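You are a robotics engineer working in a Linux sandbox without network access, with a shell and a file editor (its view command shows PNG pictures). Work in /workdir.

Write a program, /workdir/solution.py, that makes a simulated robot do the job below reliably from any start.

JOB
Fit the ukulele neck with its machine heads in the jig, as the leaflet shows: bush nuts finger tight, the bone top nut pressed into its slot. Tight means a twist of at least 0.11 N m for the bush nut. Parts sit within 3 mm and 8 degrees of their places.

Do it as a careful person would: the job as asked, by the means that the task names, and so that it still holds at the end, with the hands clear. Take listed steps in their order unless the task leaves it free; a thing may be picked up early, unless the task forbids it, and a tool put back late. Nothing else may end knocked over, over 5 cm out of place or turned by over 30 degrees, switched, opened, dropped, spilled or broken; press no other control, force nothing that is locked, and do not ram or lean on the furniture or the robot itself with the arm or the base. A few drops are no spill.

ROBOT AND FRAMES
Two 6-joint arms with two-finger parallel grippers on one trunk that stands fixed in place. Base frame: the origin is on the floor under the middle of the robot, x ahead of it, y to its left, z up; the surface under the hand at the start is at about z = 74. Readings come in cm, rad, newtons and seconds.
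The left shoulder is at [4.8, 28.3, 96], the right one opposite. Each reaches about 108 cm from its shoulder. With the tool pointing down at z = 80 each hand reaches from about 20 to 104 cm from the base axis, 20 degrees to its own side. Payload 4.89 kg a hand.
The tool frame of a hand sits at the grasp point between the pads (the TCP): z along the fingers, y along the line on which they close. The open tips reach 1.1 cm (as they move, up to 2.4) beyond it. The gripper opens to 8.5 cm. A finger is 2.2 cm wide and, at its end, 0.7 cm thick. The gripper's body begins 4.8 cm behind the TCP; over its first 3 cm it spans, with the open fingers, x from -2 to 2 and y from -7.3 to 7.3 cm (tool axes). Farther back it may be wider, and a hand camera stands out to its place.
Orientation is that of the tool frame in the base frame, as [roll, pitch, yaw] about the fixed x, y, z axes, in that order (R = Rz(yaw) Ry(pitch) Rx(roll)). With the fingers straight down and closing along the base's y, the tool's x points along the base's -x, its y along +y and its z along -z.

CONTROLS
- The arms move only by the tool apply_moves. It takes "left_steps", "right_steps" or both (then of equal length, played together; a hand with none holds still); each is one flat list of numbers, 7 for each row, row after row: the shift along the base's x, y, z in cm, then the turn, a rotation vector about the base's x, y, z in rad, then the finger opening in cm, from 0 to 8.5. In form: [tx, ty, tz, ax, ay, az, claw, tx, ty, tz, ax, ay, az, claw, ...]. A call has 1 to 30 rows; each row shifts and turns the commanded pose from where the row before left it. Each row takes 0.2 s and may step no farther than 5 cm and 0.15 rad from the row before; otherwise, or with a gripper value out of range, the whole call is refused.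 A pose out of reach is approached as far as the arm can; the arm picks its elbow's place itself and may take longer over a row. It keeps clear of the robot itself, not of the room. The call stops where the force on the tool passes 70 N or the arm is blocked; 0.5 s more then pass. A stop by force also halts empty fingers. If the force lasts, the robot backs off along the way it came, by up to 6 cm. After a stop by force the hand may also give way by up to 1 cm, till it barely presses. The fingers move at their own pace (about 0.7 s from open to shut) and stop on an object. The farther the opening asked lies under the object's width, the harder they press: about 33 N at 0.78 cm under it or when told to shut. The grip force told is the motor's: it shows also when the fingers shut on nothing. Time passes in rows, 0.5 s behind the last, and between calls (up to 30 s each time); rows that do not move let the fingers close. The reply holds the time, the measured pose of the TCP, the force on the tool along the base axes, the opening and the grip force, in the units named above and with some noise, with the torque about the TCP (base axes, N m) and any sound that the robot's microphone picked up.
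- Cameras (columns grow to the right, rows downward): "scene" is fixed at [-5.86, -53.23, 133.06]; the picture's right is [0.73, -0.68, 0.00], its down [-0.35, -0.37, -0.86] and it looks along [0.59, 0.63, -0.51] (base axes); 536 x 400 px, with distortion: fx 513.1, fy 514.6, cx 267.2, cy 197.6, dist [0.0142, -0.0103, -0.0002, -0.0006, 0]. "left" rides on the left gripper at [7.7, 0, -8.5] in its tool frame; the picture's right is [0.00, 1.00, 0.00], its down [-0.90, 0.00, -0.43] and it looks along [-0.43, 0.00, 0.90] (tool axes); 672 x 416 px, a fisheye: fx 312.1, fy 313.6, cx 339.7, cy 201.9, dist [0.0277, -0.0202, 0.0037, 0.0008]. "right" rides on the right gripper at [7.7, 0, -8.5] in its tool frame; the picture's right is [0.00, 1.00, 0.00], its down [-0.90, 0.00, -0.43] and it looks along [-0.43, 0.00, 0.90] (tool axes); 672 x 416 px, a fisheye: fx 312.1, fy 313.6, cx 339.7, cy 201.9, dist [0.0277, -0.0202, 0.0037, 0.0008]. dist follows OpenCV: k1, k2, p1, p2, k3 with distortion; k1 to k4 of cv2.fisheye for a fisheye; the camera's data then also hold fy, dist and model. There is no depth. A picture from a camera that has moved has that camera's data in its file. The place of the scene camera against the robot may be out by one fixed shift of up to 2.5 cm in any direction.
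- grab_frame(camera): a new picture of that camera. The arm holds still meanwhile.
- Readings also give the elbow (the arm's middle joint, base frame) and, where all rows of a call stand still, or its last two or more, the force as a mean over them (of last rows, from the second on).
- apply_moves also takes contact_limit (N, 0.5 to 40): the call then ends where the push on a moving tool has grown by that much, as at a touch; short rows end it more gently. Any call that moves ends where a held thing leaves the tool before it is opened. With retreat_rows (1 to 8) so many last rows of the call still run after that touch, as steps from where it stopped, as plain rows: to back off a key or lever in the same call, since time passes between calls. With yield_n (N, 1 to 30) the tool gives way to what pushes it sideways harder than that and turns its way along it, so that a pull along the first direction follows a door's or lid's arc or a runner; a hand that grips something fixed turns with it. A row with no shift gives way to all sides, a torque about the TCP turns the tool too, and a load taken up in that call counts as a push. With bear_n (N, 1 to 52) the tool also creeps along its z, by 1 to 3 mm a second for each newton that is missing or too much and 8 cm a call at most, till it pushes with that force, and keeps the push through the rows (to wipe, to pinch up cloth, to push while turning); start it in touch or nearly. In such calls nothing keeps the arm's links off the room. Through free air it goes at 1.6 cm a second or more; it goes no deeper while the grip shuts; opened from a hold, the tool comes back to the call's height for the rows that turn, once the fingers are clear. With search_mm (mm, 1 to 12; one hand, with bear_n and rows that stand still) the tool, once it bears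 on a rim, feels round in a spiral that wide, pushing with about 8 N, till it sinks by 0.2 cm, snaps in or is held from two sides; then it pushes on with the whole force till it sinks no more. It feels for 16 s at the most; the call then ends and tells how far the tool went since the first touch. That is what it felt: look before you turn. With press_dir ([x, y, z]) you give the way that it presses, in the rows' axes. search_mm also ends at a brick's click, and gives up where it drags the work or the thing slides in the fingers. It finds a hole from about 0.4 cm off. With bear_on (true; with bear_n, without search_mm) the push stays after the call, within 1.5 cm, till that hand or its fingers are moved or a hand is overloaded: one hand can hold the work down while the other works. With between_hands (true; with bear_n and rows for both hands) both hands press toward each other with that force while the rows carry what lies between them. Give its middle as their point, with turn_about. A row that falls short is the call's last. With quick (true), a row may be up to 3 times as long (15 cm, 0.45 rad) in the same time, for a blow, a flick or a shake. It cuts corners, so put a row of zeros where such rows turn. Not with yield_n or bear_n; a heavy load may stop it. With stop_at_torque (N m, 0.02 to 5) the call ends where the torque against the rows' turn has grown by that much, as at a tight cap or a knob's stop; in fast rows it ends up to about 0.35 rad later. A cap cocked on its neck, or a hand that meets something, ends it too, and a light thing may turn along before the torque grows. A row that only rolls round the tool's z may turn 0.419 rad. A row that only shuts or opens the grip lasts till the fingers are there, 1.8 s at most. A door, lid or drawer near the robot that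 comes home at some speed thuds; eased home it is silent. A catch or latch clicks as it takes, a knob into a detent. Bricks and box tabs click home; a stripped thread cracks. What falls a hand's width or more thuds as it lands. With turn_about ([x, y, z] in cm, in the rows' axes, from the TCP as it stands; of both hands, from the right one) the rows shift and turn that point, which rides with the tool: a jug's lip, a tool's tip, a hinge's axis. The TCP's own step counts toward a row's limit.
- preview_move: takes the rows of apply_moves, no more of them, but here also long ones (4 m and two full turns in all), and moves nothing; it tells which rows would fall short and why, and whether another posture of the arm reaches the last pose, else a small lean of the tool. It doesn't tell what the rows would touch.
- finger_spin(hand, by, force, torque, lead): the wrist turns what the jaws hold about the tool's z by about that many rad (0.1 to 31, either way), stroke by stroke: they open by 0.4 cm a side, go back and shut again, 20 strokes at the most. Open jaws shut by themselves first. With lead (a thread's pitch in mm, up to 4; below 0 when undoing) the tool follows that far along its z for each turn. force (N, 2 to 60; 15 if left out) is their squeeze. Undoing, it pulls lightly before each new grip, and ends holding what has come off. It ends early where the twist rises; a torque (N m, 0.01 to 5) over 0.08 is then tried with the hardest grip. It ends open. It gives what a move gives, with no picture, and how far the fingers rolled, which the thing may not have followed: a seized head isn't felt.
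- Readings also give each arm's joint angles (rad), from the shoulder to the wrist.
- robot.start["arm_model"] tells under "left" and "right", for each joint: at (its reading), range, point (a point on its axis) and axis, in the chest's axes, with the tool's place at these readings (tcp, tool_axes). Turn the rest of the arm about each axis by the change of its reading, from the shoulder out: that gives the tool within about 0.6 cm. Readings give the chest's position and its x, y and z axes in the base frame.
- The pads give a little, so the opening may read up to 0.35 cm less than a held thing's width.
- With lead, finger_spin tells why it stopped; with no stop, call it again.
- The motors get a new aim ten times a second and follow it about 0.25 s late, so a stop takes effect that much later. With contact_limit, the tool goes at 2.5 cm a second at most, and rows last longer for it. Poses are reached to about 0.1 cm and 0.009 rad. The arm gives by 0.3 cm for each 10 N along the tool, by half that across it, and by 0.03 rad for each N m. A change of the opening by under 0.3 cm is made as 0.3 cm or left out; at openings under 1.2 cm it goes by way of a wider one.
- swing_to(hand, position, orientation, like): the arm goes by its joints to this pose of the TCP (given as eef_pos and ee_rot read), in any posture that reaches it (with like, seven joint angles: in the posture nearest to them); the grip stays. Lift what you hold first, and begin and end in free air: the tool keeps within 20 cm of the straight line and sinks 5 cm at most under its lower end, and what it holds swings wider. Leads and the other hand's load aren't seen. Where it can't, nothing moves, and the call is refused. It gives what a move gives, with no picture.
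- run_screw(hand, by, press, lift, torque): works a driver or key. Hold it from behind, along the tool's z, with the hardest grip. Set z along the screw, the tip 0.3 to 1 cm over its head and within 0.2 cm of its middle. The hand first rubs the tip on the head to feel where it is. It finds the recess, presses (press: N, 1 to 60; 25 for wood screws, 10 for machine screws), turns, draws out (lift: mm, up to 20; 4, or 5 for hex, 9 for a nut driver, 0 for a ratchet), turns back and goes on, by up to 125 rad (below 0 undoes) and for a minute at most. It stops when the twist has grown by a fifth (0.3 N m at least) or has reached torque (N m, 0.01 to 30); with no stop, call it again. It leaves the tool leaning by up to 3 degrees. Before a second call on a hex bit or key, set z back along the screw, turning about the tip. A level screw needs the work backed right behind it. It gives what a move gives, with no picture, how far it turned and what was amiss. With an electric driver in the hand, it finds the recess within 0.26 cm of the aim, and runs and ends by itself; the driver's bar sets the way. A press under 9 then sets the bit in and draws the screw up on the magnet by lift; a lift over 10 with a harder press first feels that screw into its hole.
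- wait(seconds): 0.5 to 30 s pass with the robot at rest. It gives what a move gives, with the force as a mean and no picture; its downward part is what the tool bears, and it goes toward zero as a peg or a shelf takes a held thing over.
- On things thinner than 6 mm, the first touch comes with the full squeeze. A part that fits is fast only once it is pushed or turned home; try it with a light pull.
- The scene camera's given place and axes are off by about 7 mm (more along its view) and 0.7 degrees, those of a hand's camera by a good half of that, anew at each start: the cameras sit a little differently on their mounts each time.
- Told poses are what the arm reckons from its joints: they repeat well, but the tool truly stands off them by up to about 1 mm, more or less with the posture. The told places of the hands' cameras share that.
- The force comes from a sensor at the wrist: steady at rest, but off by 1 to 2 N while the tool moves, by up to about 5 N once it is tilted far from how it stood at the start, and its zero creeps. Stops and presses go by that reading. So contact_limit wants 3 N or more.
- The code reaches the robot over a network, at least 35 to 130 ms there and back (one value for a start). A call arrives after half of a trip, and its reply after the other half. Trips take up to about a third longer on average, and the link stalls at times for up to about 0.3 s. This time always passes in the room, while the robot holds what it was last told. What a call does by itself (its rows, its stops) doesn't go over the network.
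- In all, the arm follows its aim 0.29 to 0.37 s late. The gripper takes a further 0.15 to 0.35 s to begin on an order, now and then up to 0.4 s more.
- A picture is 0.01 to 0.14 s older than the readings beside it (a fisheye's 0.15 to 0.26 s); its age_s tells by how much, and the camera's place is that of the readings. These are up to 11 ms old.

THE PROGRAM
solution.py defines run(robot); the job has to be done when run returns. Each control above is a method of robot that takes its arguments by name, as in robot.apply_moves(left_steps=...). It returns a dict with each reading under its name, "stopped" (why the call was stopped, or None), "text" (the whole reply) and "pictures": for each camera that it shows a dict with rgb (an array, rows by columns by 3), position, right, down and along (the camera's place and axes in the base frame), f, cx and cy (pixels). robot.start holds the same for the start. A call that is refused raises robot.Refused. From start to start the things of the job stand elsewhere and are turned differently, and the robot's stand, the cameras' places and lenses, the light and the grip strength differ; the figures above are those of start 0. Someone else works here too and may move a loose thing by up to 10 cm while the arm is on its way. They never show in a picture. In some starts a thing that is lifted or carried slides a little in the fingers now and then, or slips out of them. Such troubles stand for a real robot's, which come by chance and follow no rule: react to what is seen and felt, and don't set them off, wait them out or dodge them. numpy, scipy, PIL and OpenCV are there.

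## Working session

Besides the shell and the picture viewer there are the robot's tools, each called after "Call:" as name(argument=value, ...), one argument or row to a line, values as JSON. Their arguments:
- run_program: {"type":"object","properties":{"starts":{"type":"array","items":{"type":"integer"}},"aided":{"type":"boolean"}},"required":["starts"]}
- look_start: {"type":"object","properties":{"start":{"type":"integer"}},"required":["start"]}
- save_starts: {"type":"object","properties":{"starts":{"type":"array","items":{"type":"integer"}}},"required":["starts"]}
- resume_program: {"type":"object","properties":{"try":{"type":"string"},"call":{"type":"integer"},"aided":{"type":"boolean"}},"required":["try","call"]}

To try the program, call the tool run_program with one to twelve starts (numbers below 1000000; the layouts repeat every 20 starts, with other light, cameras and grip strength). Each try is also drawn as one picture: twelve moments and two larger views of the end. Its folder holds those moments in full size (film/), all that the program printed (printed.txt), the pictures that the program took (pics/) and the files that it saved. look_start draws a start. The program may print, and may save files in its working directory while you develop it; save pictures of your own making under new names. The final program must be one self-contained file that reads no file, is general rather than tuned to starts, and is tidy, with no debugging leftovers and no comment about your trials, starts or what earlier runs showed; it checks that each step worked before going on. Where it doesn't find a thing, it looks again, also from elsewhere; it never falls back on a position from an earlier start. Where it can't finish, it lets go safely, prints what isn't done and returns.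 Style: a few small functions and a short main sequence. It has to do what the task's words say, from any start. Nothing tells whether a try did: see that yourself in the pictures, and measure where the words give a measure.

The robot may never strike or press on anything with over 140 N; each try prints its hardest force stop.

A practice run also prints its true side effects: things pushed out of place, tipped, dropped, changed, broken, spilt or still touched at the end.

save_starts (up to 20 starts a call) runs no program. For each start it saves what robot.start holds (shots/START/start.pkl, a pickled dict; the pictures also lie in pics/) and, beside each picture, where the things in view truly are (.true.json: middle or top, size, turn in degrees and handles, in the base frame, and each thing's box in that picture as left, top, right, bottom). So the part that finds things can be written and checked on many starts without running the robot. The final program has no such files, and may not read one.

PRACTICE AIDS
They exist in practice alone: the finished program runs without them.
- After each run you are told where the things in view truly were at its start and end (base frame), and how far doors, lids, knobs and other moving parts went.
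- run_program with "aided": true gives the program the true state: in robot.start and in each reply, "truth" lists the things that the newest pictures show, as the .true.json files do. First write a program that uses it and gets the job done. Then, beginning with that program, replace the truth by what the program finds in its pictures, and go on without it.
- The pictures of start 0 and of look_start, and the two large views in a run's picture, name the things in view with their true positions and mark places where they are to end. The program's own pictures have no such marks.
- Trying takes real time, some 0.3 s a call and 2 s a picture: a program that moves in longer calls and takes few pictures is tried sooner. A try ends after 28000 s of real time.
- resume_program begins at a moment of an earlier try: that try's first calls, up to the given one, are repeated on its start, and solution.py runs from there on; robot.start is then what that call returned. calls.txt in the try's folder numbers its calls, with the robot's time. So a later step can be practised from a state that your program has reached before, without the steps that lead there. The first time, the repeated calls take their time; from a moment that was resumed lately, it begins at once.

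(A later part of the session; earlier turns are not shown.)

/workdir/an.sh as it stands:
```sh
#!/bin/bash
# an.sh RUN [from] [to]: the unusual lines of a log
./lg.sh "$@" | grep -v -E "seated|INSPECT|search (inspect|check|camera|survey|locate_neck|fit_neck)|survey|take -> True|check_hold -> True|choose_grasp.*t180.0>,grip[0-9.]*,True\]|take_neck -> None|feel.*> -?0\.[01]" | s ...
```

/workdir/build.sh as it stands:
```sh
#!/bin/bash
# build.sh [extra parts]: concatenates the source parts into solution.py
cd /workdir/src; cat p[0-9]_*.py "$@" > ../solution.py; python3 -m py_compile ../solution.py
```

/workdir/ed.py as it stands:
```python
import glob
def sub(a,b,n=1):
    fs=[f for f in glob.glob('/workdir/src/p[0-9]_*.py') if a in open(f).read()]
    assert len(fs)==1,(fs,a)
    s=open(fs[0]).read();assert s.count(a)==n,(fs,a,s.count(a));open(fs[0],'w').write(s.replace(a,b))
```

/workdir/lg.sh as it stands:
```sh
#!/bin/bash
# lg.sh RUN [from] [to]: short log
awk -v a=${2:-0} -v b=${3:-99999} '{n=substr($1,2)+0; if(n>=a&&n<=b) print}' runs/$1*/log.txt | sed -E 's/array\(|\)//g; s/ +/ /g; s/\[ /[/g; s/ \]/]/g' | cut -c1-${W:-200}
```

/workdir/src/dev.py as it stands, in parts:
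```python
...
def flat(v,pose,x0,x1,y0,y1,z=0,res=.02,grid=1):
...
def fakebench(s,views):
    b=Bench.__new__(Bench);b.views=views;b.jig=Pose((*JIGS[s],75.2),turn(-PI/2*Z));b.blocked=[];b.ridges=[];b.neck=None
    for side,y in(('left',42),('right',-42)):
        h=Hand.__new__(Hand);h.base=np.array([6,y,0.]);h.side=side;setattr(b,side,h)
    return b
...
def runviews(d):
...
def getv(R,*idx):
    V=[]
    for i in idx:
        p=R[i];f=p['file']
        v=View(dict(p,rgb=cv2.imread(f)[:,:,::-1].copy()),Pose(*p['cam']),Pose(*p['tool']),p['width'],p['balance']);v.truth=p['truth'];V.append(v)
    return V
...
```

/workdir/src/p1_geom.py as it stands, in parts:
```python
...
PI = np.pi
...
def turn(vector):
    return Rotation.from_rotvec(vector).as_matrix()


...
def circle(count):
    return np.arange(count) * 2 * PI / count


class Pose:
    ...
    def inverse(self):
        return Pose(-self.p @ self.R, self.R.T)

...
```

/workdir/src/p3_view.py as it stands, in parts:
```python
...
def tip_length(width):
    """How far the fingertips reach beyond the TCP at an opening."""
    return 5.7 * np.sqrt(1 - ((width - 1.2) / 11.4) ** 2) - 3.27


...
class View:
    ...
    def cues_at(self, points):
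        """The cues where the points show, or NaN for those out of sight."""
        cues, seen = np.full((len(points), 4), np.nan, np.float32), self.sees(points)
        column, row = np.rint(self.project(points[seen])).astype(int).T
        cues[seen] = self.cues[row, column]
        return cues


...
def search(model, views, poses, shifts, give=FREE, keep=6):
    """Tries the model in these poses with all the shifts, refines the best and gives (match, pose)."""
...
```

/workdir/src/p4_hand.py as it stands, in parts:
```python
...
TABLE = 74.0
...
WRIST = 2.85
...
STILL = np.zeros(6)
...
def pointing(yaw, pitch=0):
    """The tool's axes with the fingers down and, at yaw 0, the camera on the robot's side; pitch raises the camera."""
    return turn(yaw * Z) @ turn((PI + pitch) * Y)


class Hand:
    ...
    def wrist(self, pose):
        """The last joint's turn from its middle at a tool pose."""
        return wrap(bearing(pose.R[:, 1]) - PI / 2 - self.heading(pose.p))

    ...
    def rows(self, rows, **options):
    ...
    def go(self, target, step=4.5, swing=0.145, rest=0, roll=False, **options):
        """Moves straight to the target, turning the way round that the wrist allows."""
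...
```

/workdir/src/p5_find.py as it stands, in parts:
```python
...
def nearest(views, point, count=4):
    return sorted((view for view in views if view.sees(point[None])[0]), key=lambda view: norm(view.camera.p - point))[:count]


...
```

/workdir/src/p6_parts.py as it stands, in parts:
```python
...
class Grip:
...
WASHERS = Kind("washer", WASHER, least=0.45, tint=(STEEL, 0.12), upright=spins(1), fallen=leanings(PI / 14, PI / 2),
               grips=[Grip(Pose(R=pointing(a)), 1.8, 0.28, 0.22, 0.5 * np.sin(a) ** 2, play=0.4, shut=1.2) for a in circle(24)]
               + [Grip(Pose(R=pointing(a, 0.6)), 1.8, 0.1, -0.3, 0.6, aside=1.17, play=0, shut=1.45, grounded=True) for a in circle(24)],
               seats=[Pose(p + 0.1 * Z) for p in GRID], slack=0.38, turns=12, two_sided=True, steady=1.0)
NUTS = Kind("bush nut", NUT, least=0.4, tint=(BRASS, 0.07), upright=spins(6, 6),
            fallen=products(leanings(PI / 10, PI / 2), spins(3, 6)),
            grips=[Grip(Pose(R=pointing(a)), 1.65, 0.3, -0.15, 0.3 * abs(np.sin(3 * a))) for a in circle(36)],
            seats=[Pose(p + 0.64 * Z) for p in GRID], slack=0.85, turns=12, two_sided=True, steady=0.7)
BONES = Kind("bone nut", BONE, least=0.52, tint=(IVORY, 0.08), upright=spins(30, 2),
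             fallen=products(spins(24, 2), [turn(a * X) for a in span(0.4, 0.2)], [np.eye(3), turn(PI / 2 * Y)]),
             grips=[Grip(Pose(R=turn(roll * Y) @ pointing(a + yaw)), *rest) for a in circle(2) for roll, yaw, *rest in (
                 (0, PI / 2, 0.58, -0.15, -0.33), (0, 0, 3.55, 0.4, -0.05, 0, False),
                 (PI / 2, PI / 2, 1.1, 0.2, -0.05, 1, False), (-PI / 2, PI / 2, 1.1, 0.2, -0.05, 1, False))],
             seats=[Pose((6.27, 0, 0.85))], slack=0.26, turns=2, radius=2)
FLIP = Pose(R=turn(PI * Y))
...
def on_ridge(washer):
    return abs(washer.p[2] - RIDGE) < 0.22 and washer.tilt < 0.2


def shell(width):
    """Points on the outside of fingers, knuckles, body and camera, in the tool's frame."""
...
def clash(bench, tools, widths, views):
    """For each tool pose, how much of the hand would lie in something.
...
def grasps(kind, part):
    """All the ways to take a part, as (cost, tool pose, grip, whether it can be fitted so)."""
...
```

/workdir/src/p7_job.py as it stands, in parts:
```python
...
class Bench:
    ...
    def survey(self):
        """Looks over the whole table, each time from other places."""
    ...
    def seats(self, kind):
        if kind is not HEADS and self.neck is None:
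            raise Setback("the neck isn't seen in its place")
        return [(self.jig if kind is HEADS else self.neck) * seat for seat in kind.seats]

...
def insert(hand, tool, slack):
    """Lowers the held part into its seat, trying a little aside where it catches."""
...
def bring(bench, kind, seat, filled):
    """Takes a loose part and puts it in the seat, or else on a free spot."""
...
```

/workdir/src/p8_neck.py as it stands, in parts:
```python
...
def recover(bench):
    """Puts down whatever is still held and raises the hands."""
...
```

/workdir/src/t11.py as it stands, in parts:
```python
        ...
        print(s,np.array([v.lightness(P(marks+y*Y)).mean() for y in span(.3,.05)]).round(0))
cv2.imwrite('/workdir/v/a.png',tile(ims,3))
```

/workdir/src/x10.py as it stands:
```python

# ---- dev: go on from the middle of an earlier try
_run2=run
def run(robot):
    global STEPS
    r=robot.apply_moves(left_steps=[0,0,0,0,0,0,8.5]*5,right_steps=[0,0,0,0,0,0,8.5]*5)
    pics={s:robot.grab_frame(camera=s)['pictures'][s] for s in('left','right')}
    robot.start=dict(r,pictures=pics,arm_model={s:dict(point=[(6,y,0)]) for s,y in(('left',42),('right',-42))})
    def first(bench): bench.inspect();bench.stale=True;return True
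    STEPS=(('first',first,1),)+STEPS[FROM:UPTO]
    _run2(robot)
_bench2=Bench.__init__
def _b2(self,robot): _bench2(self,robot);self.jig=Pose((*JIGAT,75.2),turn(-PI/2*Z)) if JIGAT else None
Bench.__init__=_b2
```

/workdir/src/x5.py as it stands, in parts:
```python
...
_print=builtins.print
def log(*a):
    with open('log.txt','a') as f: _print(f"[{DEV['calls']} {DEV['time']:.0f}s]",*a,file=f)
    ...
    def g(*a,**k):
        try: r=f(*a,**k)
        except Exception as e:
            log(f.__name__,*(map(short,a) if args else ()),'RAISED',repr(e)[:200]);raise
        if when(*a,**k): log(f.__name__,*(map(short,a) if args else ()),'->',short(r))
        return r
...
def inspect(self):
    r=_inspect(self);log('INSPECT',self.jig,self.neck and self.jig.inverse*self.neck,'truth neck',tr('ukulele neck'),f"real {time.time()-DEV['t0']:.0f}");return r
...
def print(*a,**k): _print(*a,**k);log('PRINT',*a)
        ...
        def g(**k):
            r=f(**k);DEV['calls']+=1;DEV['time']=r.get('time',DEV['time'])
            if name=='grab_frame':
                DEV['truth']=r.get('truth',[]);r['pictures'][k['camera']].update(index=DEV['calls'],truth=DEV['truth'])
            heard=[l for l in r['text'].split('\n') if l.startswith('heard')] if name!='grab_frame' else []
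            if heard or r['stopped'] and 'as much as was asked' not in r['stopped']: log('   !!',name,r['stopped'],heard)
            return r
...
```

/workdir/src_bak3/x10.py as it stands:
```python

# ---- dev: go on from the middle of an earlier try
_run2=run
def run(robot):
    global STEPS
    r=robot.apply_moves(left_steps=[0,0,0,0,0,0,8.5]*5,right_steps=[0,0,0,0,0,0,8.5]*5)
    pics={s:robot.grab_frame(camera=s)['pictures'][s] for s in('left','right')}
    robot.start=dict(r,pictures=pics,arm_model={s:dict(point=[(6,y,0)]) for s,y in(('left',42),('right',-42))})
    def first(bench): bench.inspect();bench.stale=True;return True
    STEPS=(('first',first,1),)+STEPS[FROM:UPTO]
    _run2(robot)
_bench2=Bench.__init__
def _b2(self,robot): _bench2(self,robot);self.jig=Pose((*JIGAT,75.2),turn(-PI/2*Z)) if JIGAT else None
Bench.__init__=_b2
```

```bash
cd /workdir && ./an.sh 050_start205 | awk '/Done: neck/{f=1} /Done: bush nuts onto/{f=0} f' | grep -v -E "insert -> True|feel left -1\.[123]" | cut -c1-135 | head -120
```

```text
[633] PRINT Done: neck onto the posts
[639] locate washer -> [0.77,<[58.04 -1.99 75.73] y1.7 t0.0>]
[644] grip 1.2 1.82 24.3
[648] check_hold -> False
[649] free_spot left 0.31 -> <[58. 8.5 74.] y147.2 t162.3>
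[652] feel left -4. -> 1.38
[655] set_down left washer -> None
[668] locate washer -> [0.75,<[57.93 8.55 74.18] y-1.2 t0.0>]
[668] choose_grasp -> [<[57.61 8.37 76.78] y28.8 t145.6>,<[-1.17 0. 2.35] y35.0 t145.6>,grip1.8,True]
[673] feel left [-0. , -0. , -0.6] -> 0.41
[675] grip 1.45 1.71 6.6
[676] !! apply_moves stopped in row 5 (left hand: the held thing left the tool; the commanded pose is now the measured one []
[676] PRINT Trying again: stopped in row 5 (left hand: the held thing left the tool; the commanded pose is now the measured one
[717] locate washer -> [0.76,<[57.93 8.6 74.13] y-2.6 t0.0>]
[717] choose_grasp -> [<[57.56 8.62 76.73] y-2.6 t145.6>,<[-1.17 -0. 2.35] y-0.0 t145.6>,grip1.8,True]
[722] feel left [-0. , -0. , -0.6] -> 0.41
[724] grip 1.45 1.63 2.6
[725] !! apply_moves stopped in row 4 (left hand: the held thing left the tool; the commanded pose is now the measured one []
[725] PRINT Trying again: stopped in row 4 (left hand: the held thing left the tool; the commanded pose is now the measured one
[766] locate washer -> [0.82,<[57.96 -10.4 75.71] y-2.4 t0.0>]
[771] grip 1.2 1.75 17.6
[795] locate washer -> [0.81,<[57.9 -14.61 75.71] y3.6 t0.0>]
[800] grip 1.2 1.75 17.3
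[825] locate washer -> [0.83,<[58. -6.2 75.7] y-1.9 t0.0>]
[830] grip 1.2 1.75 17.4
[861] locate washer -> [0.76,<[57.56 8.63 74.16] y-1.7 t0.0>]
[861] choose_grasp -> [<[57.3 8.38 76.76] y43.3 t145.6>,<[-1.17 -0. 2.35] y50.5 t145.6>,grip1.8,True]
[867] feel left [-0. , -0. , -0.6] -> 0.52
[869] grip 1.45 1.82 11.1
[870] !! apply_moves stopped in row 4 (left hand: the held thing left the tool; the commanded pose is now the measured one []
[870] PRINT Trying again: stopped in row 4 (left hand: the held thing left the tool; the commanded pose is now the measured one
[911] locate washer -> [0.77,<[57.65 8.67 74.15] y-2.8 t0.0>]
[911] choose_grasp -> [<[57.38 8.43 76.75] y42.2 t145.6>,<[-1.17 0. 2.35] y50.5 t145.6>,grip1.8,True]
[916] feel left [-0. , -0. , -0.6] -> 0.40
[918] grip 1.45 1.75 8.1
[919] !! apply_moves stopped in row 4 (left hand: the held thing left the tool; the commanded pose is now the measured one []
[919] PRINT Trying again: stopped in row 4 (left hand: the held thing left the tool; the commanded pose is now the measured one
[960] locate washer -> [0.76,<[57.64 8.68 74.15] y-3.9 t0.0>]
[960] choose_grasp -> [<[57.29 8.61 76.75] y11.1 t145.6>,<[-1.17 0. 2.35] y18.0 t145.6>,grip1.8,True]
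[966] feel left [-0. , -0. , -0.6] -> 0.46
[968] grip 1.45 1.52 4.7
[971] take -> False
[984] locate washer -> [0.73,<[57.77 8.23 74.15] y0.6 t0.0>]
[984] choose_grasp -> [<[57.86 8.58 76.75] y-104.4 t145.6>,<[-1.17 0. 2.35] y-102.5 t145.6>,grip1.8,True]
[989] feel left [-0. , -0. , -0.6] -> 0.43
[991] grip 1.45 1.75 8.9
[1018] PRINT Done: washers onto the posts
[1024] locate bush nut -> [0.75,<[39.26 8.09 74.57] y-9.0 t0.0>]
[1052] locate bush nut -> [0.74,<[51.98 4.19 74.56] y-5.6 t0.0>]
[1081] locate bush nut -> [0.68,<[61.23 15.45 74.57] y1.4 t0.0>]
[1111] locate bush nut -> [0.68,<[61.76 0.25 74.56] y-8.9 t0.0>]
```

```bash
cd /workdir && ./lg.sh 050_start215 376 398 | grep -v -E "seated|INSPECT|search inspect"; cat > src/t15.py <<'EOF'
from dev import *
R=runviews('050_start215');ks=[k for k in sorted(R) if 370<k<522];print(ks)
ims=[]
for k in (374,376,378,480,483,487,518,520):
    if k not in R: k=min(R,key=lambda j:abs(j-k))
    v,=getv(R,k);im=flat(v,Pose(),54,74,-18,12,74.8,.06,2);cv2.putText(im,str(k),(200,30),0,.8,(255,255,255),2);ims.append(im)
cv2.imwrite('/workdir/v/a.png',np.vstack([np.hstack(ims[:4]),np.hstack(ims[4:])]))
EOF
cd src; python3 t15.py
```

```text
[378 680s] locate washer [#374,#376,#378] [63.34, -5.1 , 75.73] [138] 1.80 -> [0.80,<[63.34 -5.1 75.67] y5.0 t0.0>]
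[378 680s] choose_grasp -> [<[63.54 -5.38 78.25] y125.0 t145.6>,<[-1.17 0. 2.32] y115.5 t145.6>,grip1.8,True]
[380 687s] feel left [-0.07, -0.04, -3.77] 0.50 -> -0.01
[382 692s] feel left [-0.81, 1.16, -2.06] 0.25 -> -0.05
[383 693s] feel left [-0. , -0. , -0.6] -> 0.02
[385 696s] grip 1.45 1.76 13.0
[385 696s] take -> True
[389 702s] search check_hold [#389] [0.52,<[-0.81 0. 1.65] y115.5 t145.6>]
[389 702s] search check_hold [#389] [0.52,<[-1.41 -0. 2.58] y118.7 t161.5>]
[389 702s] check_hold -> True
[392 707s] feel left [-0. , -0. , -1.5] 0.25 -> 0.03
[397 714s] feel left [-0. , -0. , -1.22] 0.10 -> 0.84
[372, 374, 376, 378, 389, 477, 479, 481, 483, 485, 487, 498, 510, 512, 514, 516, 518, 520]
```

View /workdir/v/a.png

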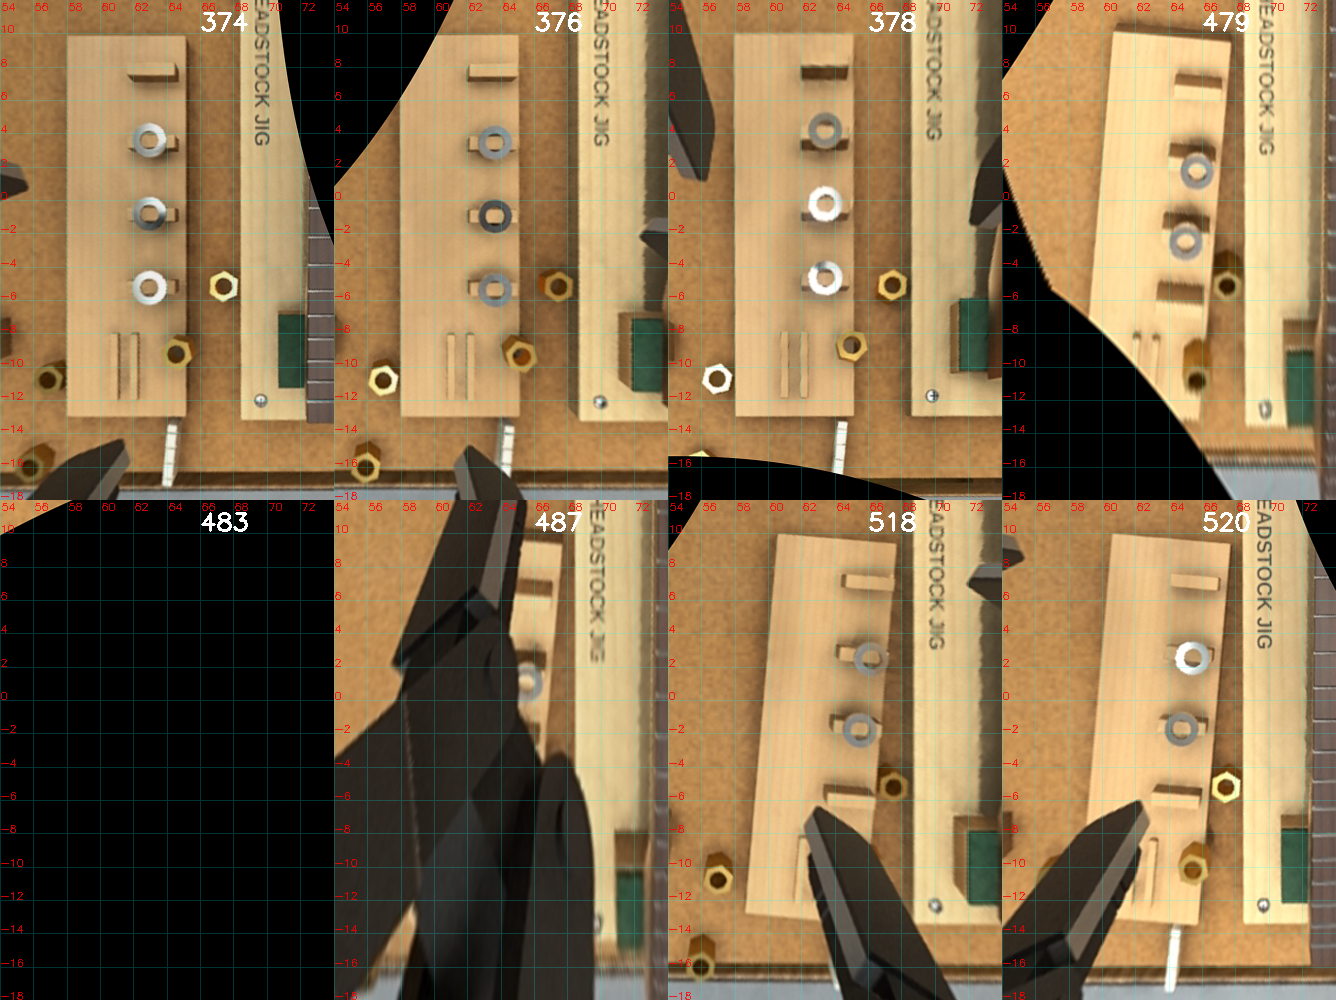

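```bash
cd /workdir && ./lg.sh 050_start215 | grep -E "survey ->|INSPECT" | sed -n '1,2p;12,16p' | cut -c1-120; cat > src/t15.py <<'EOF'
from dev import *
R=runviews('050_start215');ks=sorted(R)
print([k for k in ks if 300<k<345],[k for k in ks if 520<k<560])
def show(b,K,P,V,n=6):
    opts=[(c,t,h,g,f) for c,t,h,g,f in grasps(K,P) if abs(b.left.wrist(t))<WRIST]
    cl=clash(b,[o[1] for o in opts],[o[3].width+1.2 for o in opts],V+nearest(b.views,P.p))
    tot=np.array([o[0] for o in opts])+.5*cl
    for name,sel in(('upright',[o[1].tilt>3 for o in opts]),('pitched',[o[1].tilt<=3 for o in opts])):
        idx=[i for i in np.argsort(tot) if sel[i]][:3]
        for i in idx: print(name,f'{opts[i][0]:.2f} {cl[i]:.2f}',opts[i][1],opts[i][2].p)
    return opts,cl
S=getv(R,*[k for k in ks if 300<k<336][-12:]);b=fakebench(15,S);V=getv(R,374,376,378)
P=Pose((63.34,-5.1,75.67),turn(.087*Z));b.ridges=[np.array((63.33,7.5,75.7)),P.p]
opts,cl=show(b,WASHERS,P,V)
tool=Pose((63.34,-5.1,75.67-.28+tip_length(1.8)),pointing(0));pts=tool(shell(3.0))
free=np.zeros(len(pts))
for v in V+nearest(S,P.p):
    c=v.cues_at(pts)[:,:2];print(np.nanmedian(c[:21],0),np.nanmedian(c[len(pts)//2:][:21],0))
EOF
cd src; python3 t15.py
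```

```text
[27 33s] survey -> None
[33 48s] INSPECT <[74.03 24.61 75.24] y-90.0 t0.0> None truth neck real 94
[269 491s] INSPECT <[74.03 24.61 75.24] y-90.0 t0.0> None truth neck real 787
[335 610s] survey -> None
[341 622s] INSPECT <[74.03 24.61 75.24] y-90.0 t0.0> <[-0.03 0.04 2.47] y0.3 t0.0> truth neck real 969
[341 622s] INSPECT <[74.03 24.61 75.24] y-90.0 t0.0> <[-0.03 0.04 2.47] y0.3 t0.0> truth neck real 969
[372 672s] INSPECT <[74.03 24.61 75.24] y-90.0 t0.0> <[-0.02 0.06 2.47] y0.3 t0.0> truth neck real 1041
[311, 313, 315, 317, 319, 321, 325, 327, 329, 331, 333, 335, 337, 339, 341, 343] [525, 527, 529, 531, 533, 535, 539, 541, 543, 545, 547, 549, 551, 553, 555, 557, 559]
upright 0.60 0.11 <[63.34 -5.1  77.81] yaw -175.0 tilt 180.0> [0.    0.    2.142]
upright 0.60 0.11 <[63.34 -5.1  77.81] yaw 5.0 tilt 180.0> [0.    0.    2.142]
upright 0.62 0.11 <[63.54 -5.08 77.81] yaw -175.0 tilt 180.0> [0.2   0.    2.142]
pitched 0.60 0.07 <[63.54 -5.38 78.25] yaw 125.0 tilt 145.6> [-1.17   0.     2.322]
pitched 0.60 0.08 <[63.12 -5.36 78.25] yaw 50.0 tilt 145.6> [-1.17   0.     2.322]
pitched 0.60 0.08 <[63.6  -5.32 78.25] yaw 140.0 tilt 145.6> [-1.17   0.     2.322]
[-0.071 -0.124] [-0.074 -0.12 ]
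[0.05  0.022] [0.007 0.028]
[-0.054 -0.115] [-0.067 -0.129]
[-0.076 -0.15 ] [-0.075 -0.127]
[-0.085 -0.175] [-0.081 -0.154]
[-0.2   -0.174] [-0.187 -0.176]
[0.024 0.02 ] [0.027 0.02 ]
```

```bash
cd /workdir && cat > /tmp/e3.py <<'EOF'
import sys; sys.path.insert(0,'/workdir')
from ed import sub
sub('''    floor = points[:, 2].min() + 0.08 - 0.6 * (kind is WASHERS and on_ridge(part))
    for way, grip in product([part, part * FLIP][:1 + kind.two_sided], kind.grips):
''','''    raised = kind is WASHERS and on_ridge(part)
    floor = points[:, 2].min() + 0.08 - 0.6 * raised
    for way, grip in product([part, part * FLIP][:1 + kind.two_sided], kind.grips):
        if raised and grip.grounded:
            continue
''')
sub('''             grips=[Grip(Pose(R=pointing(a)), 1.65, 0.3, -0.15, 0.3 * abs(np.sin(3 * a))) for a in circle(36)],
'''.lstrip(' '),'''grips=[Grip(Pose(R=pointing(a)), 1.65, 0.3, -0.15, 0.3 * abs(np.sin(3 * a))) for a in circle(36)]
            + [Grip(Pose(R=pointing(a, 0.6)), 1.65, 0.3, -0.15, 1.5, False, aside=0.8, play=0.2) for a in circle(36)],
''')
sub('''    leaflet = bench.jig.inverse(points)[:, 1] > 6.5 + 0.5 * (points[:, 2] - TABLE)
''','''    x, y, z = bench.jig.inverse(points).T
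    free *= (z > 0) | (abs(y) > 5.3) | (abs(x - 15) > 23)
    leaflet = y > 7.1 + 0.5 * z
''')
sub('''[:400]''','''[:500]''')
EOF
python3 /tmp/e3.py; cat > src/t15.py <<'EOF'
from dev import *
R=runviews('050_start215');ks=sorted(R)
def show(b,K,P,V,n=4):
    opts=[(c,t,h,g,f) for c,t,h,g,f in grasps(K,P) if abs(b.left.wrist(t))<WRIST]
    cl=clash(b,[o[1] for o in opts],[o[3].width+1.2 for o in opts],V+nearest(b.views,P.p))
    tot=np.array([o[0] for o in opts])+.5*cl;print(len(opts))
    for name,sel in(('upright',[o[1].tilt>3 for o in opts]),('pitched',[o[1].tilt<=3 for o in opts])):
        idx=[i for i in np.argsort(tot) if sel[i]][:n]
        for i in idx: print(name,f'{opts[i][0]:.2f} {cl[i]:.2f}',opts[i][1],opts[i][2].p,'corner',opts[i][1]((-1.1,0,tip_length(1.65))))
    return opts,cl
S=getv(R,*[k for k in ks if 520<k<550]);print(len(S));b=fakebench(15,S);b.jig=Pose((74.03,24.61,75.24),turn(-PI/2*Z));V=getv(R,794,796,798)
P=Pose((67.41,-5.15,74.48),turn(.47*Z))
show(b,NUTS,P,V)
b.views=getv(R,*[k for k in ks if 300<k<336][-12:])
print('before the board moved');show(b,NUTS,P,getv(R,374,376,378),2)
cv2.imwrite('/workdir/v/a.png',np.hstack([flat(v,b.jig,-10,40,-8,8,0,.04,2) for v in getv(R,341)+getv(R,335)][:1]))
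EOF
cd src; python3 t15.py
```

```text
12
384
upright 0.40 6.74 <[67.01 -5.13 76.61] yaw 176.9 tilt 180.0> [-0.4    0.     2.126] corner [68.109 -5.188 74.18 ]
upright 0.40 6.74 <[67.01 -5.13 76.61] yaw -3.1 tilt 180.0> [ 0.4   -0.     2.126] corner [65.912 -5.07  74.18 ]
upright 0.52 7.88 <[66.81 -5.12 76.61] yaw 176.9 tilt 180.0> [-0.6   -0.     2.126] corner [67.909 -5.177 74.18 ]
upright 0.52 7.88 <[66.81 -5.12 76.61] yaw -3.1 tilt 180.0> [ 0.6   -0.     2.126] corner [65.712 -5.059 74.18 ]
pitched 1.50 0.12 <[66.83 -5.12 76.74] yaw -3.1 tilt 145.6> [-0.8   -0.     2.195] corner [67.293 -5.144 74.12 ]
pitched 1.52 0.13 <[67.78 -5.17 76.8 ] yaw 176.9 tilt 145.6> [-1.     0.     2.126] corner [67.323 -5.145 74.176]
pitched 1.52 2.92 <[66.59 -5.11 76.74] yaw -3.1 tilt 145.6> [-0.6    0.     2.331] corner [67.051 -5.131 74.12 ]
pitched 1.50 3.10 <[67.99 -5.18 76.74] yaw 176.9 tilt 145.6> [-0.8   -0.     2.195] corner [67.527 -5.156 74.12 ]
before the board moved
384
upright 0.40 0.32 <[67.01 -5.13 76.61] yaw 176.9 tilt 180.0> [-0.4    0.     2.126] corner [68.109 -5.188 74.18 ]
upright 0.40 0.32 <[67.01 -5.13 76.61] yaw -3.1 tilt 180.0> [ 0.4   -0.     2.126] corner [65.912 -5.07  74.18 ]
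pitched 1.50 0.10 <[66.83 -5.12 76.74] yaw -3.1 tilt 145.6> [-0.8   -0.     2.195] corner [67.293 -5.144 74.12 ]
pitched 1.52 0.09 <[66.59 -5.11 76.74] yaw -3.1 tilt 145.6> [-0.6    0.     2.331] corner [67.051 -5.131 74.12 ]
```

```bash
cd /workdir && cat > /tmp/e4.py <<'EOF'
import sys; sys.path.insert(0,'/workdir')
from ed import sub
sub('''
            + [Grip(Pose(R=pointing(a, 0.6)), 1.65, 0.3, -0.15, 1.5, False, aside=0.8, play=0.2) for a in circle(36)],
''',''',
''')
sub('''        pitches = [lean] * int(-0.4 < lean < 0.8) + [-0.45, -0.25, -0.12, 0] * int(min(abs(lean), way.tilt) > 0.2)
''','''        level = min(abs(lean), way.tilt) < 0.2
        pitches = [lean] * int(-0.4 < lean < 0.8) + ([0.6] if level else [-0.45, -0.25, -0.12, 0])
''')
sub('''+ max(0, fall) + 2 * in_the_way)''','''+ max(0, fall) + 2 * in_the_way + level * abs(pitch - lean))''')
sub('''        self.width, self.load = reply[f"{self.side}_grip_width"], -reply[f"{self.side}_ft_force"][2]
''','''        self.width = reply[f"{self.side}_grip_width"]
''')
sub('''    def spin(self, angle, torque):
''','''    def weigh(self):
        self.rows([STILL] * 4)
        return -self.reply[f"{self.side}_ft_force"][2]

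    def spin(self, angle, torque):
''')
sub('''        hand.tare = hand.load
''','''        hand.tare = hand.weigh()
''')
sub('''    hand.go(hand.pose + 0.5 * Z, 0.5, rest=3)
    if hand.load - hand.tare < 1.3:
''','''    hand.go(hand.pose + 0.5 * Z)
    if hand.weigh() - hand.tare < 1.3:
''')
EOF
python3 /tmp/e4.py; cat >> src/x5.py <<'EOF'
_weigh=Hand.weigh
def _w(self):
    before=-self.reply[self.side+'_ft_force'][2];r=_weigh(self);log('   weigh',before,r,self.tare);return r
Hand.weigh=_w
EOF
cat > src/x11.py <<'EOF'
FROM,UPTO,JIGAT=6,7,(73.95,9.55)
_grasps=grasps
def grasps(kind,part): return [g for g in _grasps(kind,part) if g[1].tilt<2.7]
def practise(bench):
    bench.inspect();h=bench.left
    h.rows([STILL]*4);_print([k for k in h.reply if 'force' in k],[l for l in h.reply['text'].splitlines() if 'force' in l])
    for kind in (NUTS,NUTS,NUTS,BONES,BONES):
        try: bring(bench,kind,bench.seats(kind)[0],[])
        except Setback as e: print(e);recover(bench);bench.survey()
    return True
STEPS=STEPS[:6]+(('practise',practise,1),)
EOF
./build.sh x5.py x10.py x11.py
```

```text
(no output)
```

Call:
resume_program(
  try="037_start46",
  call=303,
)

```text
start 46: the program ran to its end; ended at 890 s after 183 calls; force stops 0; side effects: none; picture: runs/051_start46/film.png
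truly, at the start (base frame, cm): ukulele neck middle [51.5, 6.7, 76.7], turned 93.0 degrees; machine head middle [61.7, 14.0, 76.3], turned -171.0 degrees; bush washer middle [63.3, -7.5, 75.7], turned -90.0 degrees; machine head middle [62.4, 25.3, 76.3], turned -164.0 degrees; bush washer middle [63.3, -11.7, 75.7], turned -90.0 degrees; machine head middle [62.5, 4.8, 76.3], turned 94.0 degrees; bush washer middle [63.3, -15.9, 75.7], turned -90.0 degrees; machine head middle [60.9, 0.1, 76.3], turned -93.0 degrees; bush washer middle [63.3, -20.1, 75.7], turned -90.0 degrees; bush nut middle [45.1, -20.4, 74.4], turned 162.0 degrees; bush nut middle [70.1, -29.2, 74.4], turned -19.0 degrees; bush nut middle [59.8, -29.8, 74.4], turned 32.0 degrees; bush nut middle [63.5, -3.9, 74.4], turned 49.0 degrees; bone top nut middle [56.3, -18.6, 74.5], turned -172.0 degrees; address label middle [68.8, 34.0, 81.5], turned -90.0 degrees; fittings board middle [61.5, -16.5, 74.8], turned -90.0 degrees
truly, at the end (base frame, cm): ukulele neck middle [74.0, -5.2, 77.5], turned -90.0 degrees; machine head middle [70.4, 7.2, 77.5], turned 89.0 degrees; bush washer middle [62.5, 10.0, 74.1], turned -119.0 degrees; machine head middle [77.5, 12.0, 77.5], turned -90.0 degrees; bush washer middle [63.3, -11.7, 75.7], turned -90.0 degrees; machine head middle [77.5, 6.8, 77.5], turned -90.0 degrees; bush washer middle [63.3, -15.9, 75.7], turned -90.0 degrees; machine head middle [70.4, 12.3, 77.5], turned 90.0 degrees; bush washer middle [63.3, -20.1, 75.7], turned -90.0 degrees; bush nut middle [62.7, 2.5, 74.4], turned 145.0 degrees; bush nut middle [70.1, -29.2, 74.4], turned -19.0 degrees; bush nut middle [59.8, -29.8, 74.4], turned 32.0 degrees; bush nut middle [63.5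, -3.9, 74.4], turned 49.0 degrees; bone top nut middle [62.6, 2.6, 75.5], turned -34.0 degrees; blue mailer right front ear middle [50.3, 51.3, 74.2], turned to -0.0 degrees (shut 90.0, open 0.0); blue mailer front wall middle [50.2, 61.5, 74.1], turned to -0.0 degrees (shut 90.0, open 0.0)
truly, parts that move: blue mailer right front ear turns from 90 (shut) to 0 (open) degrees: -0 at the start, -0 to -0 on the way, -0 at the end; blue mailer front wall turns from 90 (shut) to 0 (open) degrees: -0 at the start, -0 to -0 on the way, -0 at the end; blue mailer right inner wall turns from 90 (shut) to 0 (open) degrees: 0 at the start, 0 to 0 on the way, 0 at the end; blue mailer right wall top turns from 90 (shut) to 0 (open) degrees: -0 at the start, -0 to -0 on the way, -0 at the end; blue mailer right back ear turns from 90 (shut) to 0 (open) degrees: -0 at the start, -0 to -0 on the way, -0 at the end
Done: first
['left_ft_force', 'left_mean force', 'left_gripper_force', 'right_ft_force', 'right_mean force', 'right_gripper_force'] ['left_ft_force: [0.1, 0.2, 0.7]', 'left_mean force: [0.13, 0.19, 0.59]', 'left_gripper_force: 0.1', 'right_ft_force: [0.3, -0.1, 0.3]', 'right_mean force: [0.3, -0.03, 0.32]', 'right_gripper_force: 0.0']
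Done: practise
```

```bash
cd /workdir && python3 - <<'EOF'
from ed import sub
sub('''f"{self.side}_ft_force"][2]''','''f"{self.side}_mean force"][2]''')
EOF
./an.sh 051_start46 | tail -50 | cut -c1-130; ./lg.sh 051_start46 | grep "take ->"
```

```text
[34] PRINT Done: first
[76] locate bush nut -> [0.81,<[45.04 -20.47 74.45] y12.0 t0.0>]
[76] choose_grasp -> [<[45.85 -20.3 76.72] y-168.0 t145.6>,<[-0.6 0. 2.33] y180.0 t145.6>,grip1.65,False]
[81] weigh -0.3 -0.5 None
[85] weigh -0.6 -0.3 -0.5
[85] free_spot left 0.60 -> <[62.5 2.5 74.] y55.0 t145.6>
[89] feel left -4. -> 1.43
[92] set_down left bush nut -> None
[98] locate bush nut -> [0.77,<[62.55 2.39 74.48] y-5.5 t0.0>]
[98] choose_grasp -> [<[61.73 2.47 76.74] y-5.5 t145.6>,<[-0.6 0. 2.33] y-0.0 t145.6>,grip1.65,False]
[102] weigh -2.3 -2.4 -0.5
[106] weigh -1.7 -1.9 -2.4
[106] free_spot left 0.60 -> <[62.5 2.5 74.] y55.0 t145.6>
[110] feel left -4. -> 1.40
[113] set_down left bush nut -> None
[119] locate bush nut -> [0.78,<[62.56 2.49 74.47] y-4.3 t0.0>]
[119] choose_grasp -> [<[61.74 2.55 76.74] y-4.3 t145.6>,<[-0.6 0. 2.33] y-0.0 t145.6>,grip1.65,False]
[123] weigh -2.0 -2.2 -2.4
[127] weigh -1.4 -1.6 -2.2
[127] free_spot left 0.60 -> <[62.5 2.5 74.] y55.0 t145.6>
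[131] feel left -4. -> 1.31
[134] set_down left bush nut -> None
[140] locate bone nut -> [0.75,<[56.19 -18.6 74.52] y8.0 t0.0>]
[140] choose_grasp -> [<[56.86 -18.51 76.57] y-172.0 t145.6>,<[-0.6 0. 2.08] y-180.0 t145.6>,grip3.55,False]
[145] weigh -0.8 -0.8 -2.2
[149] weigh -0.3 -0.2 -0.8
[149] free_spot left 0.60 -> <[62.5 2.5 74.] y55.0 t145.6>
[153] feel left -4. -> 2.15
[156] set_down left bone nut -> None
[162] locate bone nut -> [0.80,<[62.52 2.47 75.44] y55.2 t0.0>]
[162] choose_grasp -> [<[63.58 1.74 77.67] y145.2 t145.6>,<[-0.2 0. 2.57] y90.0 t145.6>,grip0.58,False]
[166] weigh -1.5 -1.6 -0.8
[170] weigh -0.9 -1.1 -1.6
[170] free_spot left 0.60 -> <[62.5 2.5 74.] y55.0 t145.6>
[174] feel left -4. -> 2.36
[177] set_down left bone nut -> None
[177] PRINT Done: practise
[180] END real 490
[83 674s] take -> True
[104 719s] take -> True
[125 761s] take -> True
[147 820s] take -> True
[168 862s] take -> True
```

```bash
cd /workdir && python3 - <<'EOF'
from ed import sub
sub('hand.tare < 1.3','hand.tare < 1.45')
EOF
./an.sh 050_start205 | awk '/Done: machine/{exit} 1' | grep -v -E "insert -> True|feel left -1\.[123]|free_spot|feel left -4|set_down" | cut -c1-135 | head -90
```

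```text
[39] locate machine head -> [0.11,<[54.7 7.1 73.97] y115.9 t105.6>]
[39] PRINT Trying again: a machine head isn't where it was last seen
[80] locate machine head -> [0.60,<[48.74 28.15 74.15] y74.7 t0.0>]
[87] !! apply_moves stopped in row 5 (left hand: the held thing left the tool; the commanded pose is now the measured one []
[87] PRINT Trying again: stopped in row 5 (left hand: the held thing left the tool; the commanded pose is now the measured one
[127] locate machine head -> [0.63,<[52.62 8.33 74.13] y14.6 t0.0>]
[150] locate machine head -> [0.62,<[52.61 8.3 74.13] y14.7 t0.0>]
[180] locate machine head -> [0.62,<[48.99 27.5 74.12] y69.3 t0.0>]
[203] locate machine head -> [0.62,<[49.02 27.52 74.14] y69.1 t0.0>]
[262] locate machine head -> [0.67,<[53.69 13.09 74.11] y1.1 t0.0>]
[357] insert -> False
[377] locate machine head -> [0.62,<[51.99 37.04 74.11] y-115.8 t0.0>]
[418] locate machine head -> [0.62,<[54.05 21.89 74.12] y-3.8 t0.0>]
[508] insert -> False
[528] locate machine head -> [0.63,<[52.03 37.06 74.15] y104.6 t0.0>]
```

```bash
cd /workdir && ./lg.sh 050_start205 120 380 | grep -v -E "INSPECT|search inspect" | cut -c1-135 | head -100
```

```text
[121 230s] seated machine head 0.22[-0.11 -0.1 -0.77] False
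[121 230s] seated machine head 0.23[-0.06 0.03 -0.63] False
[121 230s] seated machine head 0.21[0.07 0.04 -0.79] False
[121 230s] seated machine head 0.21[-0.06 0.08 -0.76] False
[127 260s] locate machine head [#123,#125,#127] [52.68, 8.24, 74.07] [492] 1.80 -> [0.63,<[52.62 8.33 74.13] y14.6 t0.0>]
[127 260s] choose_grasp -> [<[52.62 8.33 77.86] y14.6 t180.0>,<[0. -0. 3.73] y0.0 t180.0>,grip0.95,True]
[129 268s] feel left [0.04, 0.01, -3.63] 0.50 -> -0.01
[131 272s] feel left [0. , 0. , -2.5] 0.25 -> 0.01
[132 273s] take -> True
[134 277s] feel left [-0. , -0. , -0.6] -> 0.10
[144 289s] seated machine head 0.25[-0.12 -0.11 -0.82] False
[144 289s] seated machine head 0.21[-0.08 0. -0.68] False
[144 289s] seated machine head 0.22[-0.03 -0.01 -0.65] False
[144 289s] seated machine head 0.21[-0.01 0.08 -0.75] False
[150 296s] locate machine head [#146,#148,#150] [52.62, 8.33, 74.13] [492] 1.80 -> [0.62,<[52.61 8.3 74.13] y14.7 t0.0>]
[150 296s] choose_grasp -> [<[52.71 8.12 77.86] y-60.3 t180.0>,<[-0.2 0. 3.73] y-75.0 t180.0>,grip0.95,True]
[152 305s] feel left [0. , -0.01, -3.66] 0.50 -> 0.01
[154 309s] feel left [0. , 0. , -2.5] 0.25 -> -0.05
[155 310s] take -> True
[159 317s] search check_hold [#159] [0.56,<[-0.26 -0. 3.67] y-73.3 t180.0>]
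[159 317s] search check_hold [#159] [0.41,<[0.06 -0. 2.77] y-74.8 t164.8>]
[159 317s] check_hold -> True
[162 322s] feel left [-0. , -0. , -1.5] 0.25 -> -0.02
[164 327s] feel left [-0. , -0. , -1.32] 0.10 -> 0.36
[164 327s] insert -> True
[174 339s] seated machine head 0.54[-0.01 0.02 0.05] True
[174 339s] seated machine head 0.23[-0.06 0.02 -0.62] False
[174 339s] seated machine head 0.22[-0.03 -0.01 -0.63] False
[174 339s] seated machine head 0.20[-0.04 0.09 -0.72] False
[180 347s] locate machine head [#176,#178,#180] [49.07, 27.41, 74.08] [492] 1.80 -> [0.62,<[48.99 27.5 74.12] y69.3 t0.0>]
[180 347s] choose_grasp -> [<[48.99 27.5 77.85] y69.3 t180.0>,<[0. 0. 3.73] y-0.0 t180.0>,grip0.95,True]
[182 353s] feel left [0.08, 0. , -3.64] 0.50 -> -0.02
[184 357s] feel left [0. , 0. , -2.5] 0.25 -> -0.05
[185 359s] take -> True
[187 362s] feel left [-0. , -0. , -0.6] -> 0.10
[197 375s] seated machine head 0.56[0.01 0.04 0.04] True
[197 375s] seated machine head 0.23[-0.05 0.04 -0.59] False
[197 375s] seated machine head 0.20[0.02 0.03 -0.72] False
[197 375s] seated machine head 0.21[-0.08 0.07 -0.74] False
[203 383s] locate machine head [#199,#201,#203] [48.99, 27.5 , 74.12] [492] 1.80 -> [0.62,<[49.02 27.52 74.14] y69.1 t0.0>]
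[203 383s] choose_grasp -> [<[49.02 27.52 77.86] y9.1 t180.0>,<[0. 0. 3.73] y-60.0 t180.0>,grip0.95,True]
[205 390s] feel left [0. , 0.06, -3.66] 0.50 -> -0.03
[207 394s] feel left [0. , 0. , -2.5] 0.25 -> -0.02
[208 396s] take -> True
[212 402s] search check_hold [#212] [0.49,<[0.08 -0. 3.66] y-63.1 t180.0>]
[212 402s] search check_hold [#212] [0.52,<[-0.01 0. 3.22] y-64.3 t166.8>]
[212 402s] check_hold -> True
[215 407s] feel left [-0. , -0. , -1.5] 0.25 -> 0.04
[221 415s] feel left [-0. , -0. , -1.16] 0.10 -> 0.41
[224 420s] feel left [-0. , -0. , -1.2] 0.10 -> 0.74
[235 434s] feel left [-0. , -0. , -1.22] 0.10 -> 0.39
[246 448s] feel left [-0. , -0. , -1.26] 0.10 -> 0.20
[246 448s] insert -> True
[256 460s] seated machine head 0.55[-0.01 0.02 0.04] True
[256 460s] seated machine head 0.56[0.04 -0.02 0.08] True
[256 460s] seated machine head 0.23[-0.04 -0.01 -0.61] False
[256 460s] seated machine head 0.20[-0.04 0.09 -0.71] False
[262 468s] locate machine head [#258,#260,#262] [53.75, 13.02, 74.07] [492] 1.80 -> [0.67,<[53.69 13.09 74.11] y1.1 t0.0>]
[262 468s] choose_grasp -> [<[53.59 13.26 77.84] y-58.9 t180.0>,<[0.2 0. 3.73] y-60.0 t180.0>,grip0.95,True]
[264 477s] feel left [0.04, 0.01, -3.64] 0.50 -> -0.06
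[266 481s] feel left [0. , -0. , -2.5] 0.25 -> -0.03
[267 482s] take -> True
[271 488s] search check_hold [#271] [0.40,<[0.27 -0. 3.65] y-60.0 t180.0>]
[271 488s] search check_hold [#271] [0.42,<[0.18 0. 3.16] y-63.2 t161.2>]
[271 488s] check_hold -> True
[274 493s] feel left [-0. , -0. , -1.5] 0.25 -> 0.02
[281 501s] feel left [-0. , -0. , -1.29] 0.10 -> 0.80
[292 514s] feel left [-0. , -0. , -1.2] 0.10 -> 0.80
[299 523s] feel left [-0. , -0. , -1.24] 0.10 -> 0.85
[304 529s] feel left [-0. , -0. , -1.32] 0.10 -> 0.79
[315 542s] feel left [-0. , -0. , -1.21] 0.10 -> 0.80
[326 555s] feel left [-0. , -0. , -1.29] 0.10 -> 0.81
[329 559s] feel left [-0. , -0. , -1.2] 0.10 -> 0.88
[332 563s] feel left [-0. , -0. , -1.26] 0.10 -> 0.93
[338 571s] feel left [-0. , -0. , -1.28] 0.10 -> 0.84
[345 579s] feel left [-0. , -0. , -1.26] 0.10 -> 0.98
[356 591s] feel left [-0. , -0. , -1.23] 0.10 -> 0.94
[357 592s] insert -> False
[358 594s] free_spot left 0.00 -> <[52. 37. 74.] y173.8 t180.0>
[361 603s] feel left [-0., -0., -4.] 0.20 -> 1.67
[364 608s] set_down left machine head -> None
[371 618s] seated machine head 0.56[0. 0.02 0.07] True
[371 618s] seated machine head 0.56[0.04 -0.04 0.06] True
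[371 618s] seated machine head 0.21[-0.05 0.05 -0.67] False
[371 618s] seated machine head 0.21[-0.05 0.1 -0.72] False
[377 625s] locate machine head [#373,#375,#377] [52.02, 37.02, 74.4] [492] 1.80 -> [0.62,<[51.99 37.04 74.11] y-115.8 t0.0>]
[377 625s] choose_grasp -> [<[52. 37.04 77.84] y-55.8 t180.0>,<[0. -0. 3.73] y60.0 t180.0>,grip0.95,True]
[379 635s] feel left [-0.08, 0.04, -3.69] 0.50 -> 0.03
```

```bash
cd /workdir && cat > ins.py <<'EOF'
import sys,glob,re
for d in sorted(glob.glob(f'runs/{sys.argv[1]}_*')):
    out=[];kind='';n=0;on=False
    for l in open(d+'/log.txt'):
        m=re.search(r'locate (machine|washer|bush|bone)',l)
        if m: kind={'machine':'H','washer':'W','bush':'N','bone':'B'}[m[1]]
        if 'check_hold ->' in l:
            n=-1
            if 'False' in l: out.append(kind+'slid')
        if 'feel left' in l: n+=1
        if 'insert ->' in l: out.append(f"{kind}{n}{'' if 'True' in l else '!'}")
        if 'left the tool' in l and '!!' in l: out.append(kind+'drop')
        if 'take -> False' in l: out.append(kind+'miss')
        if 'lower_neck' in l: out.append('NECK'+('' if 'True' in l else '!'))
        if 'press ->' in l: out.append('P'+('' if 'True' in l else '!'))
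    print(d[-3:],' '.join(out))
EOF
python3 ins.py 050 | cut -c1-260; python3 ins.py 048 | cut -c1-260; python3 ins.py 043 | cut -c1-260
```

```text
202 H1 H1 H1 H11! H1 NECK W11! Wmiss Wdrop W1 W1 W1 Wslid Wdrop Wmiss Wdrop Wslid W1 Nslid N1 N1 N1 N1 B2 P
205 Hdrop H1 H4 H11! H3 H11! H1 NECK Wslid Wdrop Wdrop W1 W1 W1 Wdrop Wdrop Wmiss W1 N1 N1 N1 N1 Bmiss Bmiss Bmiss Bmiss Bmiss Bmiss Bmiss Bmiss Bmiss B1 P
208 H1 H4 H1 Hslid H11! H1 NECK W1 W11! Wmiss Wdrop Wdrop W1 W1 W1 N1 N1 N1 N1 B1 P
209 H2 H1 H1 H4 NECK W3 W1 W3 W1 N1 N1 N1 N1 B1 P
210 Hslid H3 H3 H1 H4 NECK W2 W1 W1 W1 N1 N1 Ndrop N1 N1 B1 P
211 H1 H1 H1 H1 NECK W1 Wdrop Wmiss W1 Wdrop W1 W1 N1 N1 N1 N1 B1 P
215 H1 H1 H5 H1 NECK W1 W11! W1 W1 W1 N1 Nmiss Nmiss N1 N1 Nmiss Nmiss Nmiss Nmiss Nmiss Nmiss Nmiss Nmiss Nmiss Nmiss Nmiss Nmiss Nmiss Nmiss Nmiss Nmiss Nmiss Nmiss Nmiss Nmiss Nmiss Nmiss Nmiss Nmiss Nmiss Nmiss Nmiss Nmiss Nmiss Nmiss Nmiss Nmiss Nmiss
216 H1 H1 H1 H5 NECK W1 W1 W3 W1 N1 N1 N1 N1 B1 P
218 H1 H1 H4 H1 NECK W1 W1 W1 W1 N1 N1 N1 N1 B1 P
219 H1 Hdrop H1 H1 H3 NECK W1 W1 W1 W1 N1 Nmiss N1 N1 N1 Bdrop B1 P
180 H1 H1 H7 H1 NECK Wdrop W1 W1 W1 Wmiss Wmiss Wmiss Wdrop Wdrop W1 N1 N1 N1 N1 B1 P
183 H1 H1 H11! H1 H4 NECK W1 W1 W1 W1 N1 Nmiss Nmiss N1 N1 N1 B1 P
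184 H4 H1 H1 H3 NECK W1 W1 W1 W1 N1 N1 N1 N1 B1 P
185 H1 H1 H2 H4 NECK
187 H1 H1 H2 H1 NECK W1 W1 W1 W1 N1 N1 N1 N1 B1 P
189 H1 H1 Hdrop Hslid H11! H2 H11! H2 NECK W1 W1 W1 W1 N1 N1 N1 N1 Bdrop Bmiss Bmiss Bmiss
195 Hdrop H1 H4 H5
197 H4 H3 H2 H2 NECK W1 W1 W1 W1 N1 N1 N1 N1 B1 P
161 Hdrop H1 H1 H3 Hmiss Hmiss Hmiss Hmiss Hmiss Hmiss Hmiss Hdrop H1 NECK W1 W1 W1 Wslid Wmiss Wmiss Wmiss W1 N1 N1 Ndrop N1 N1 B1
172 H1 H4 H1 H3 NECK W1 W1 W1 W1 N1 N1 N1 N1 Bmiss B1
173 H1 H1 H1 H5 NECK W1 W1 W1 W3 Nmiss Nmiss N1 N1 N1 N1 B11! B1
174 H4 H4 H1 Hdrop H1 NECK W4 W4 W1 W3 N1 N1 N1 N1 B1
```

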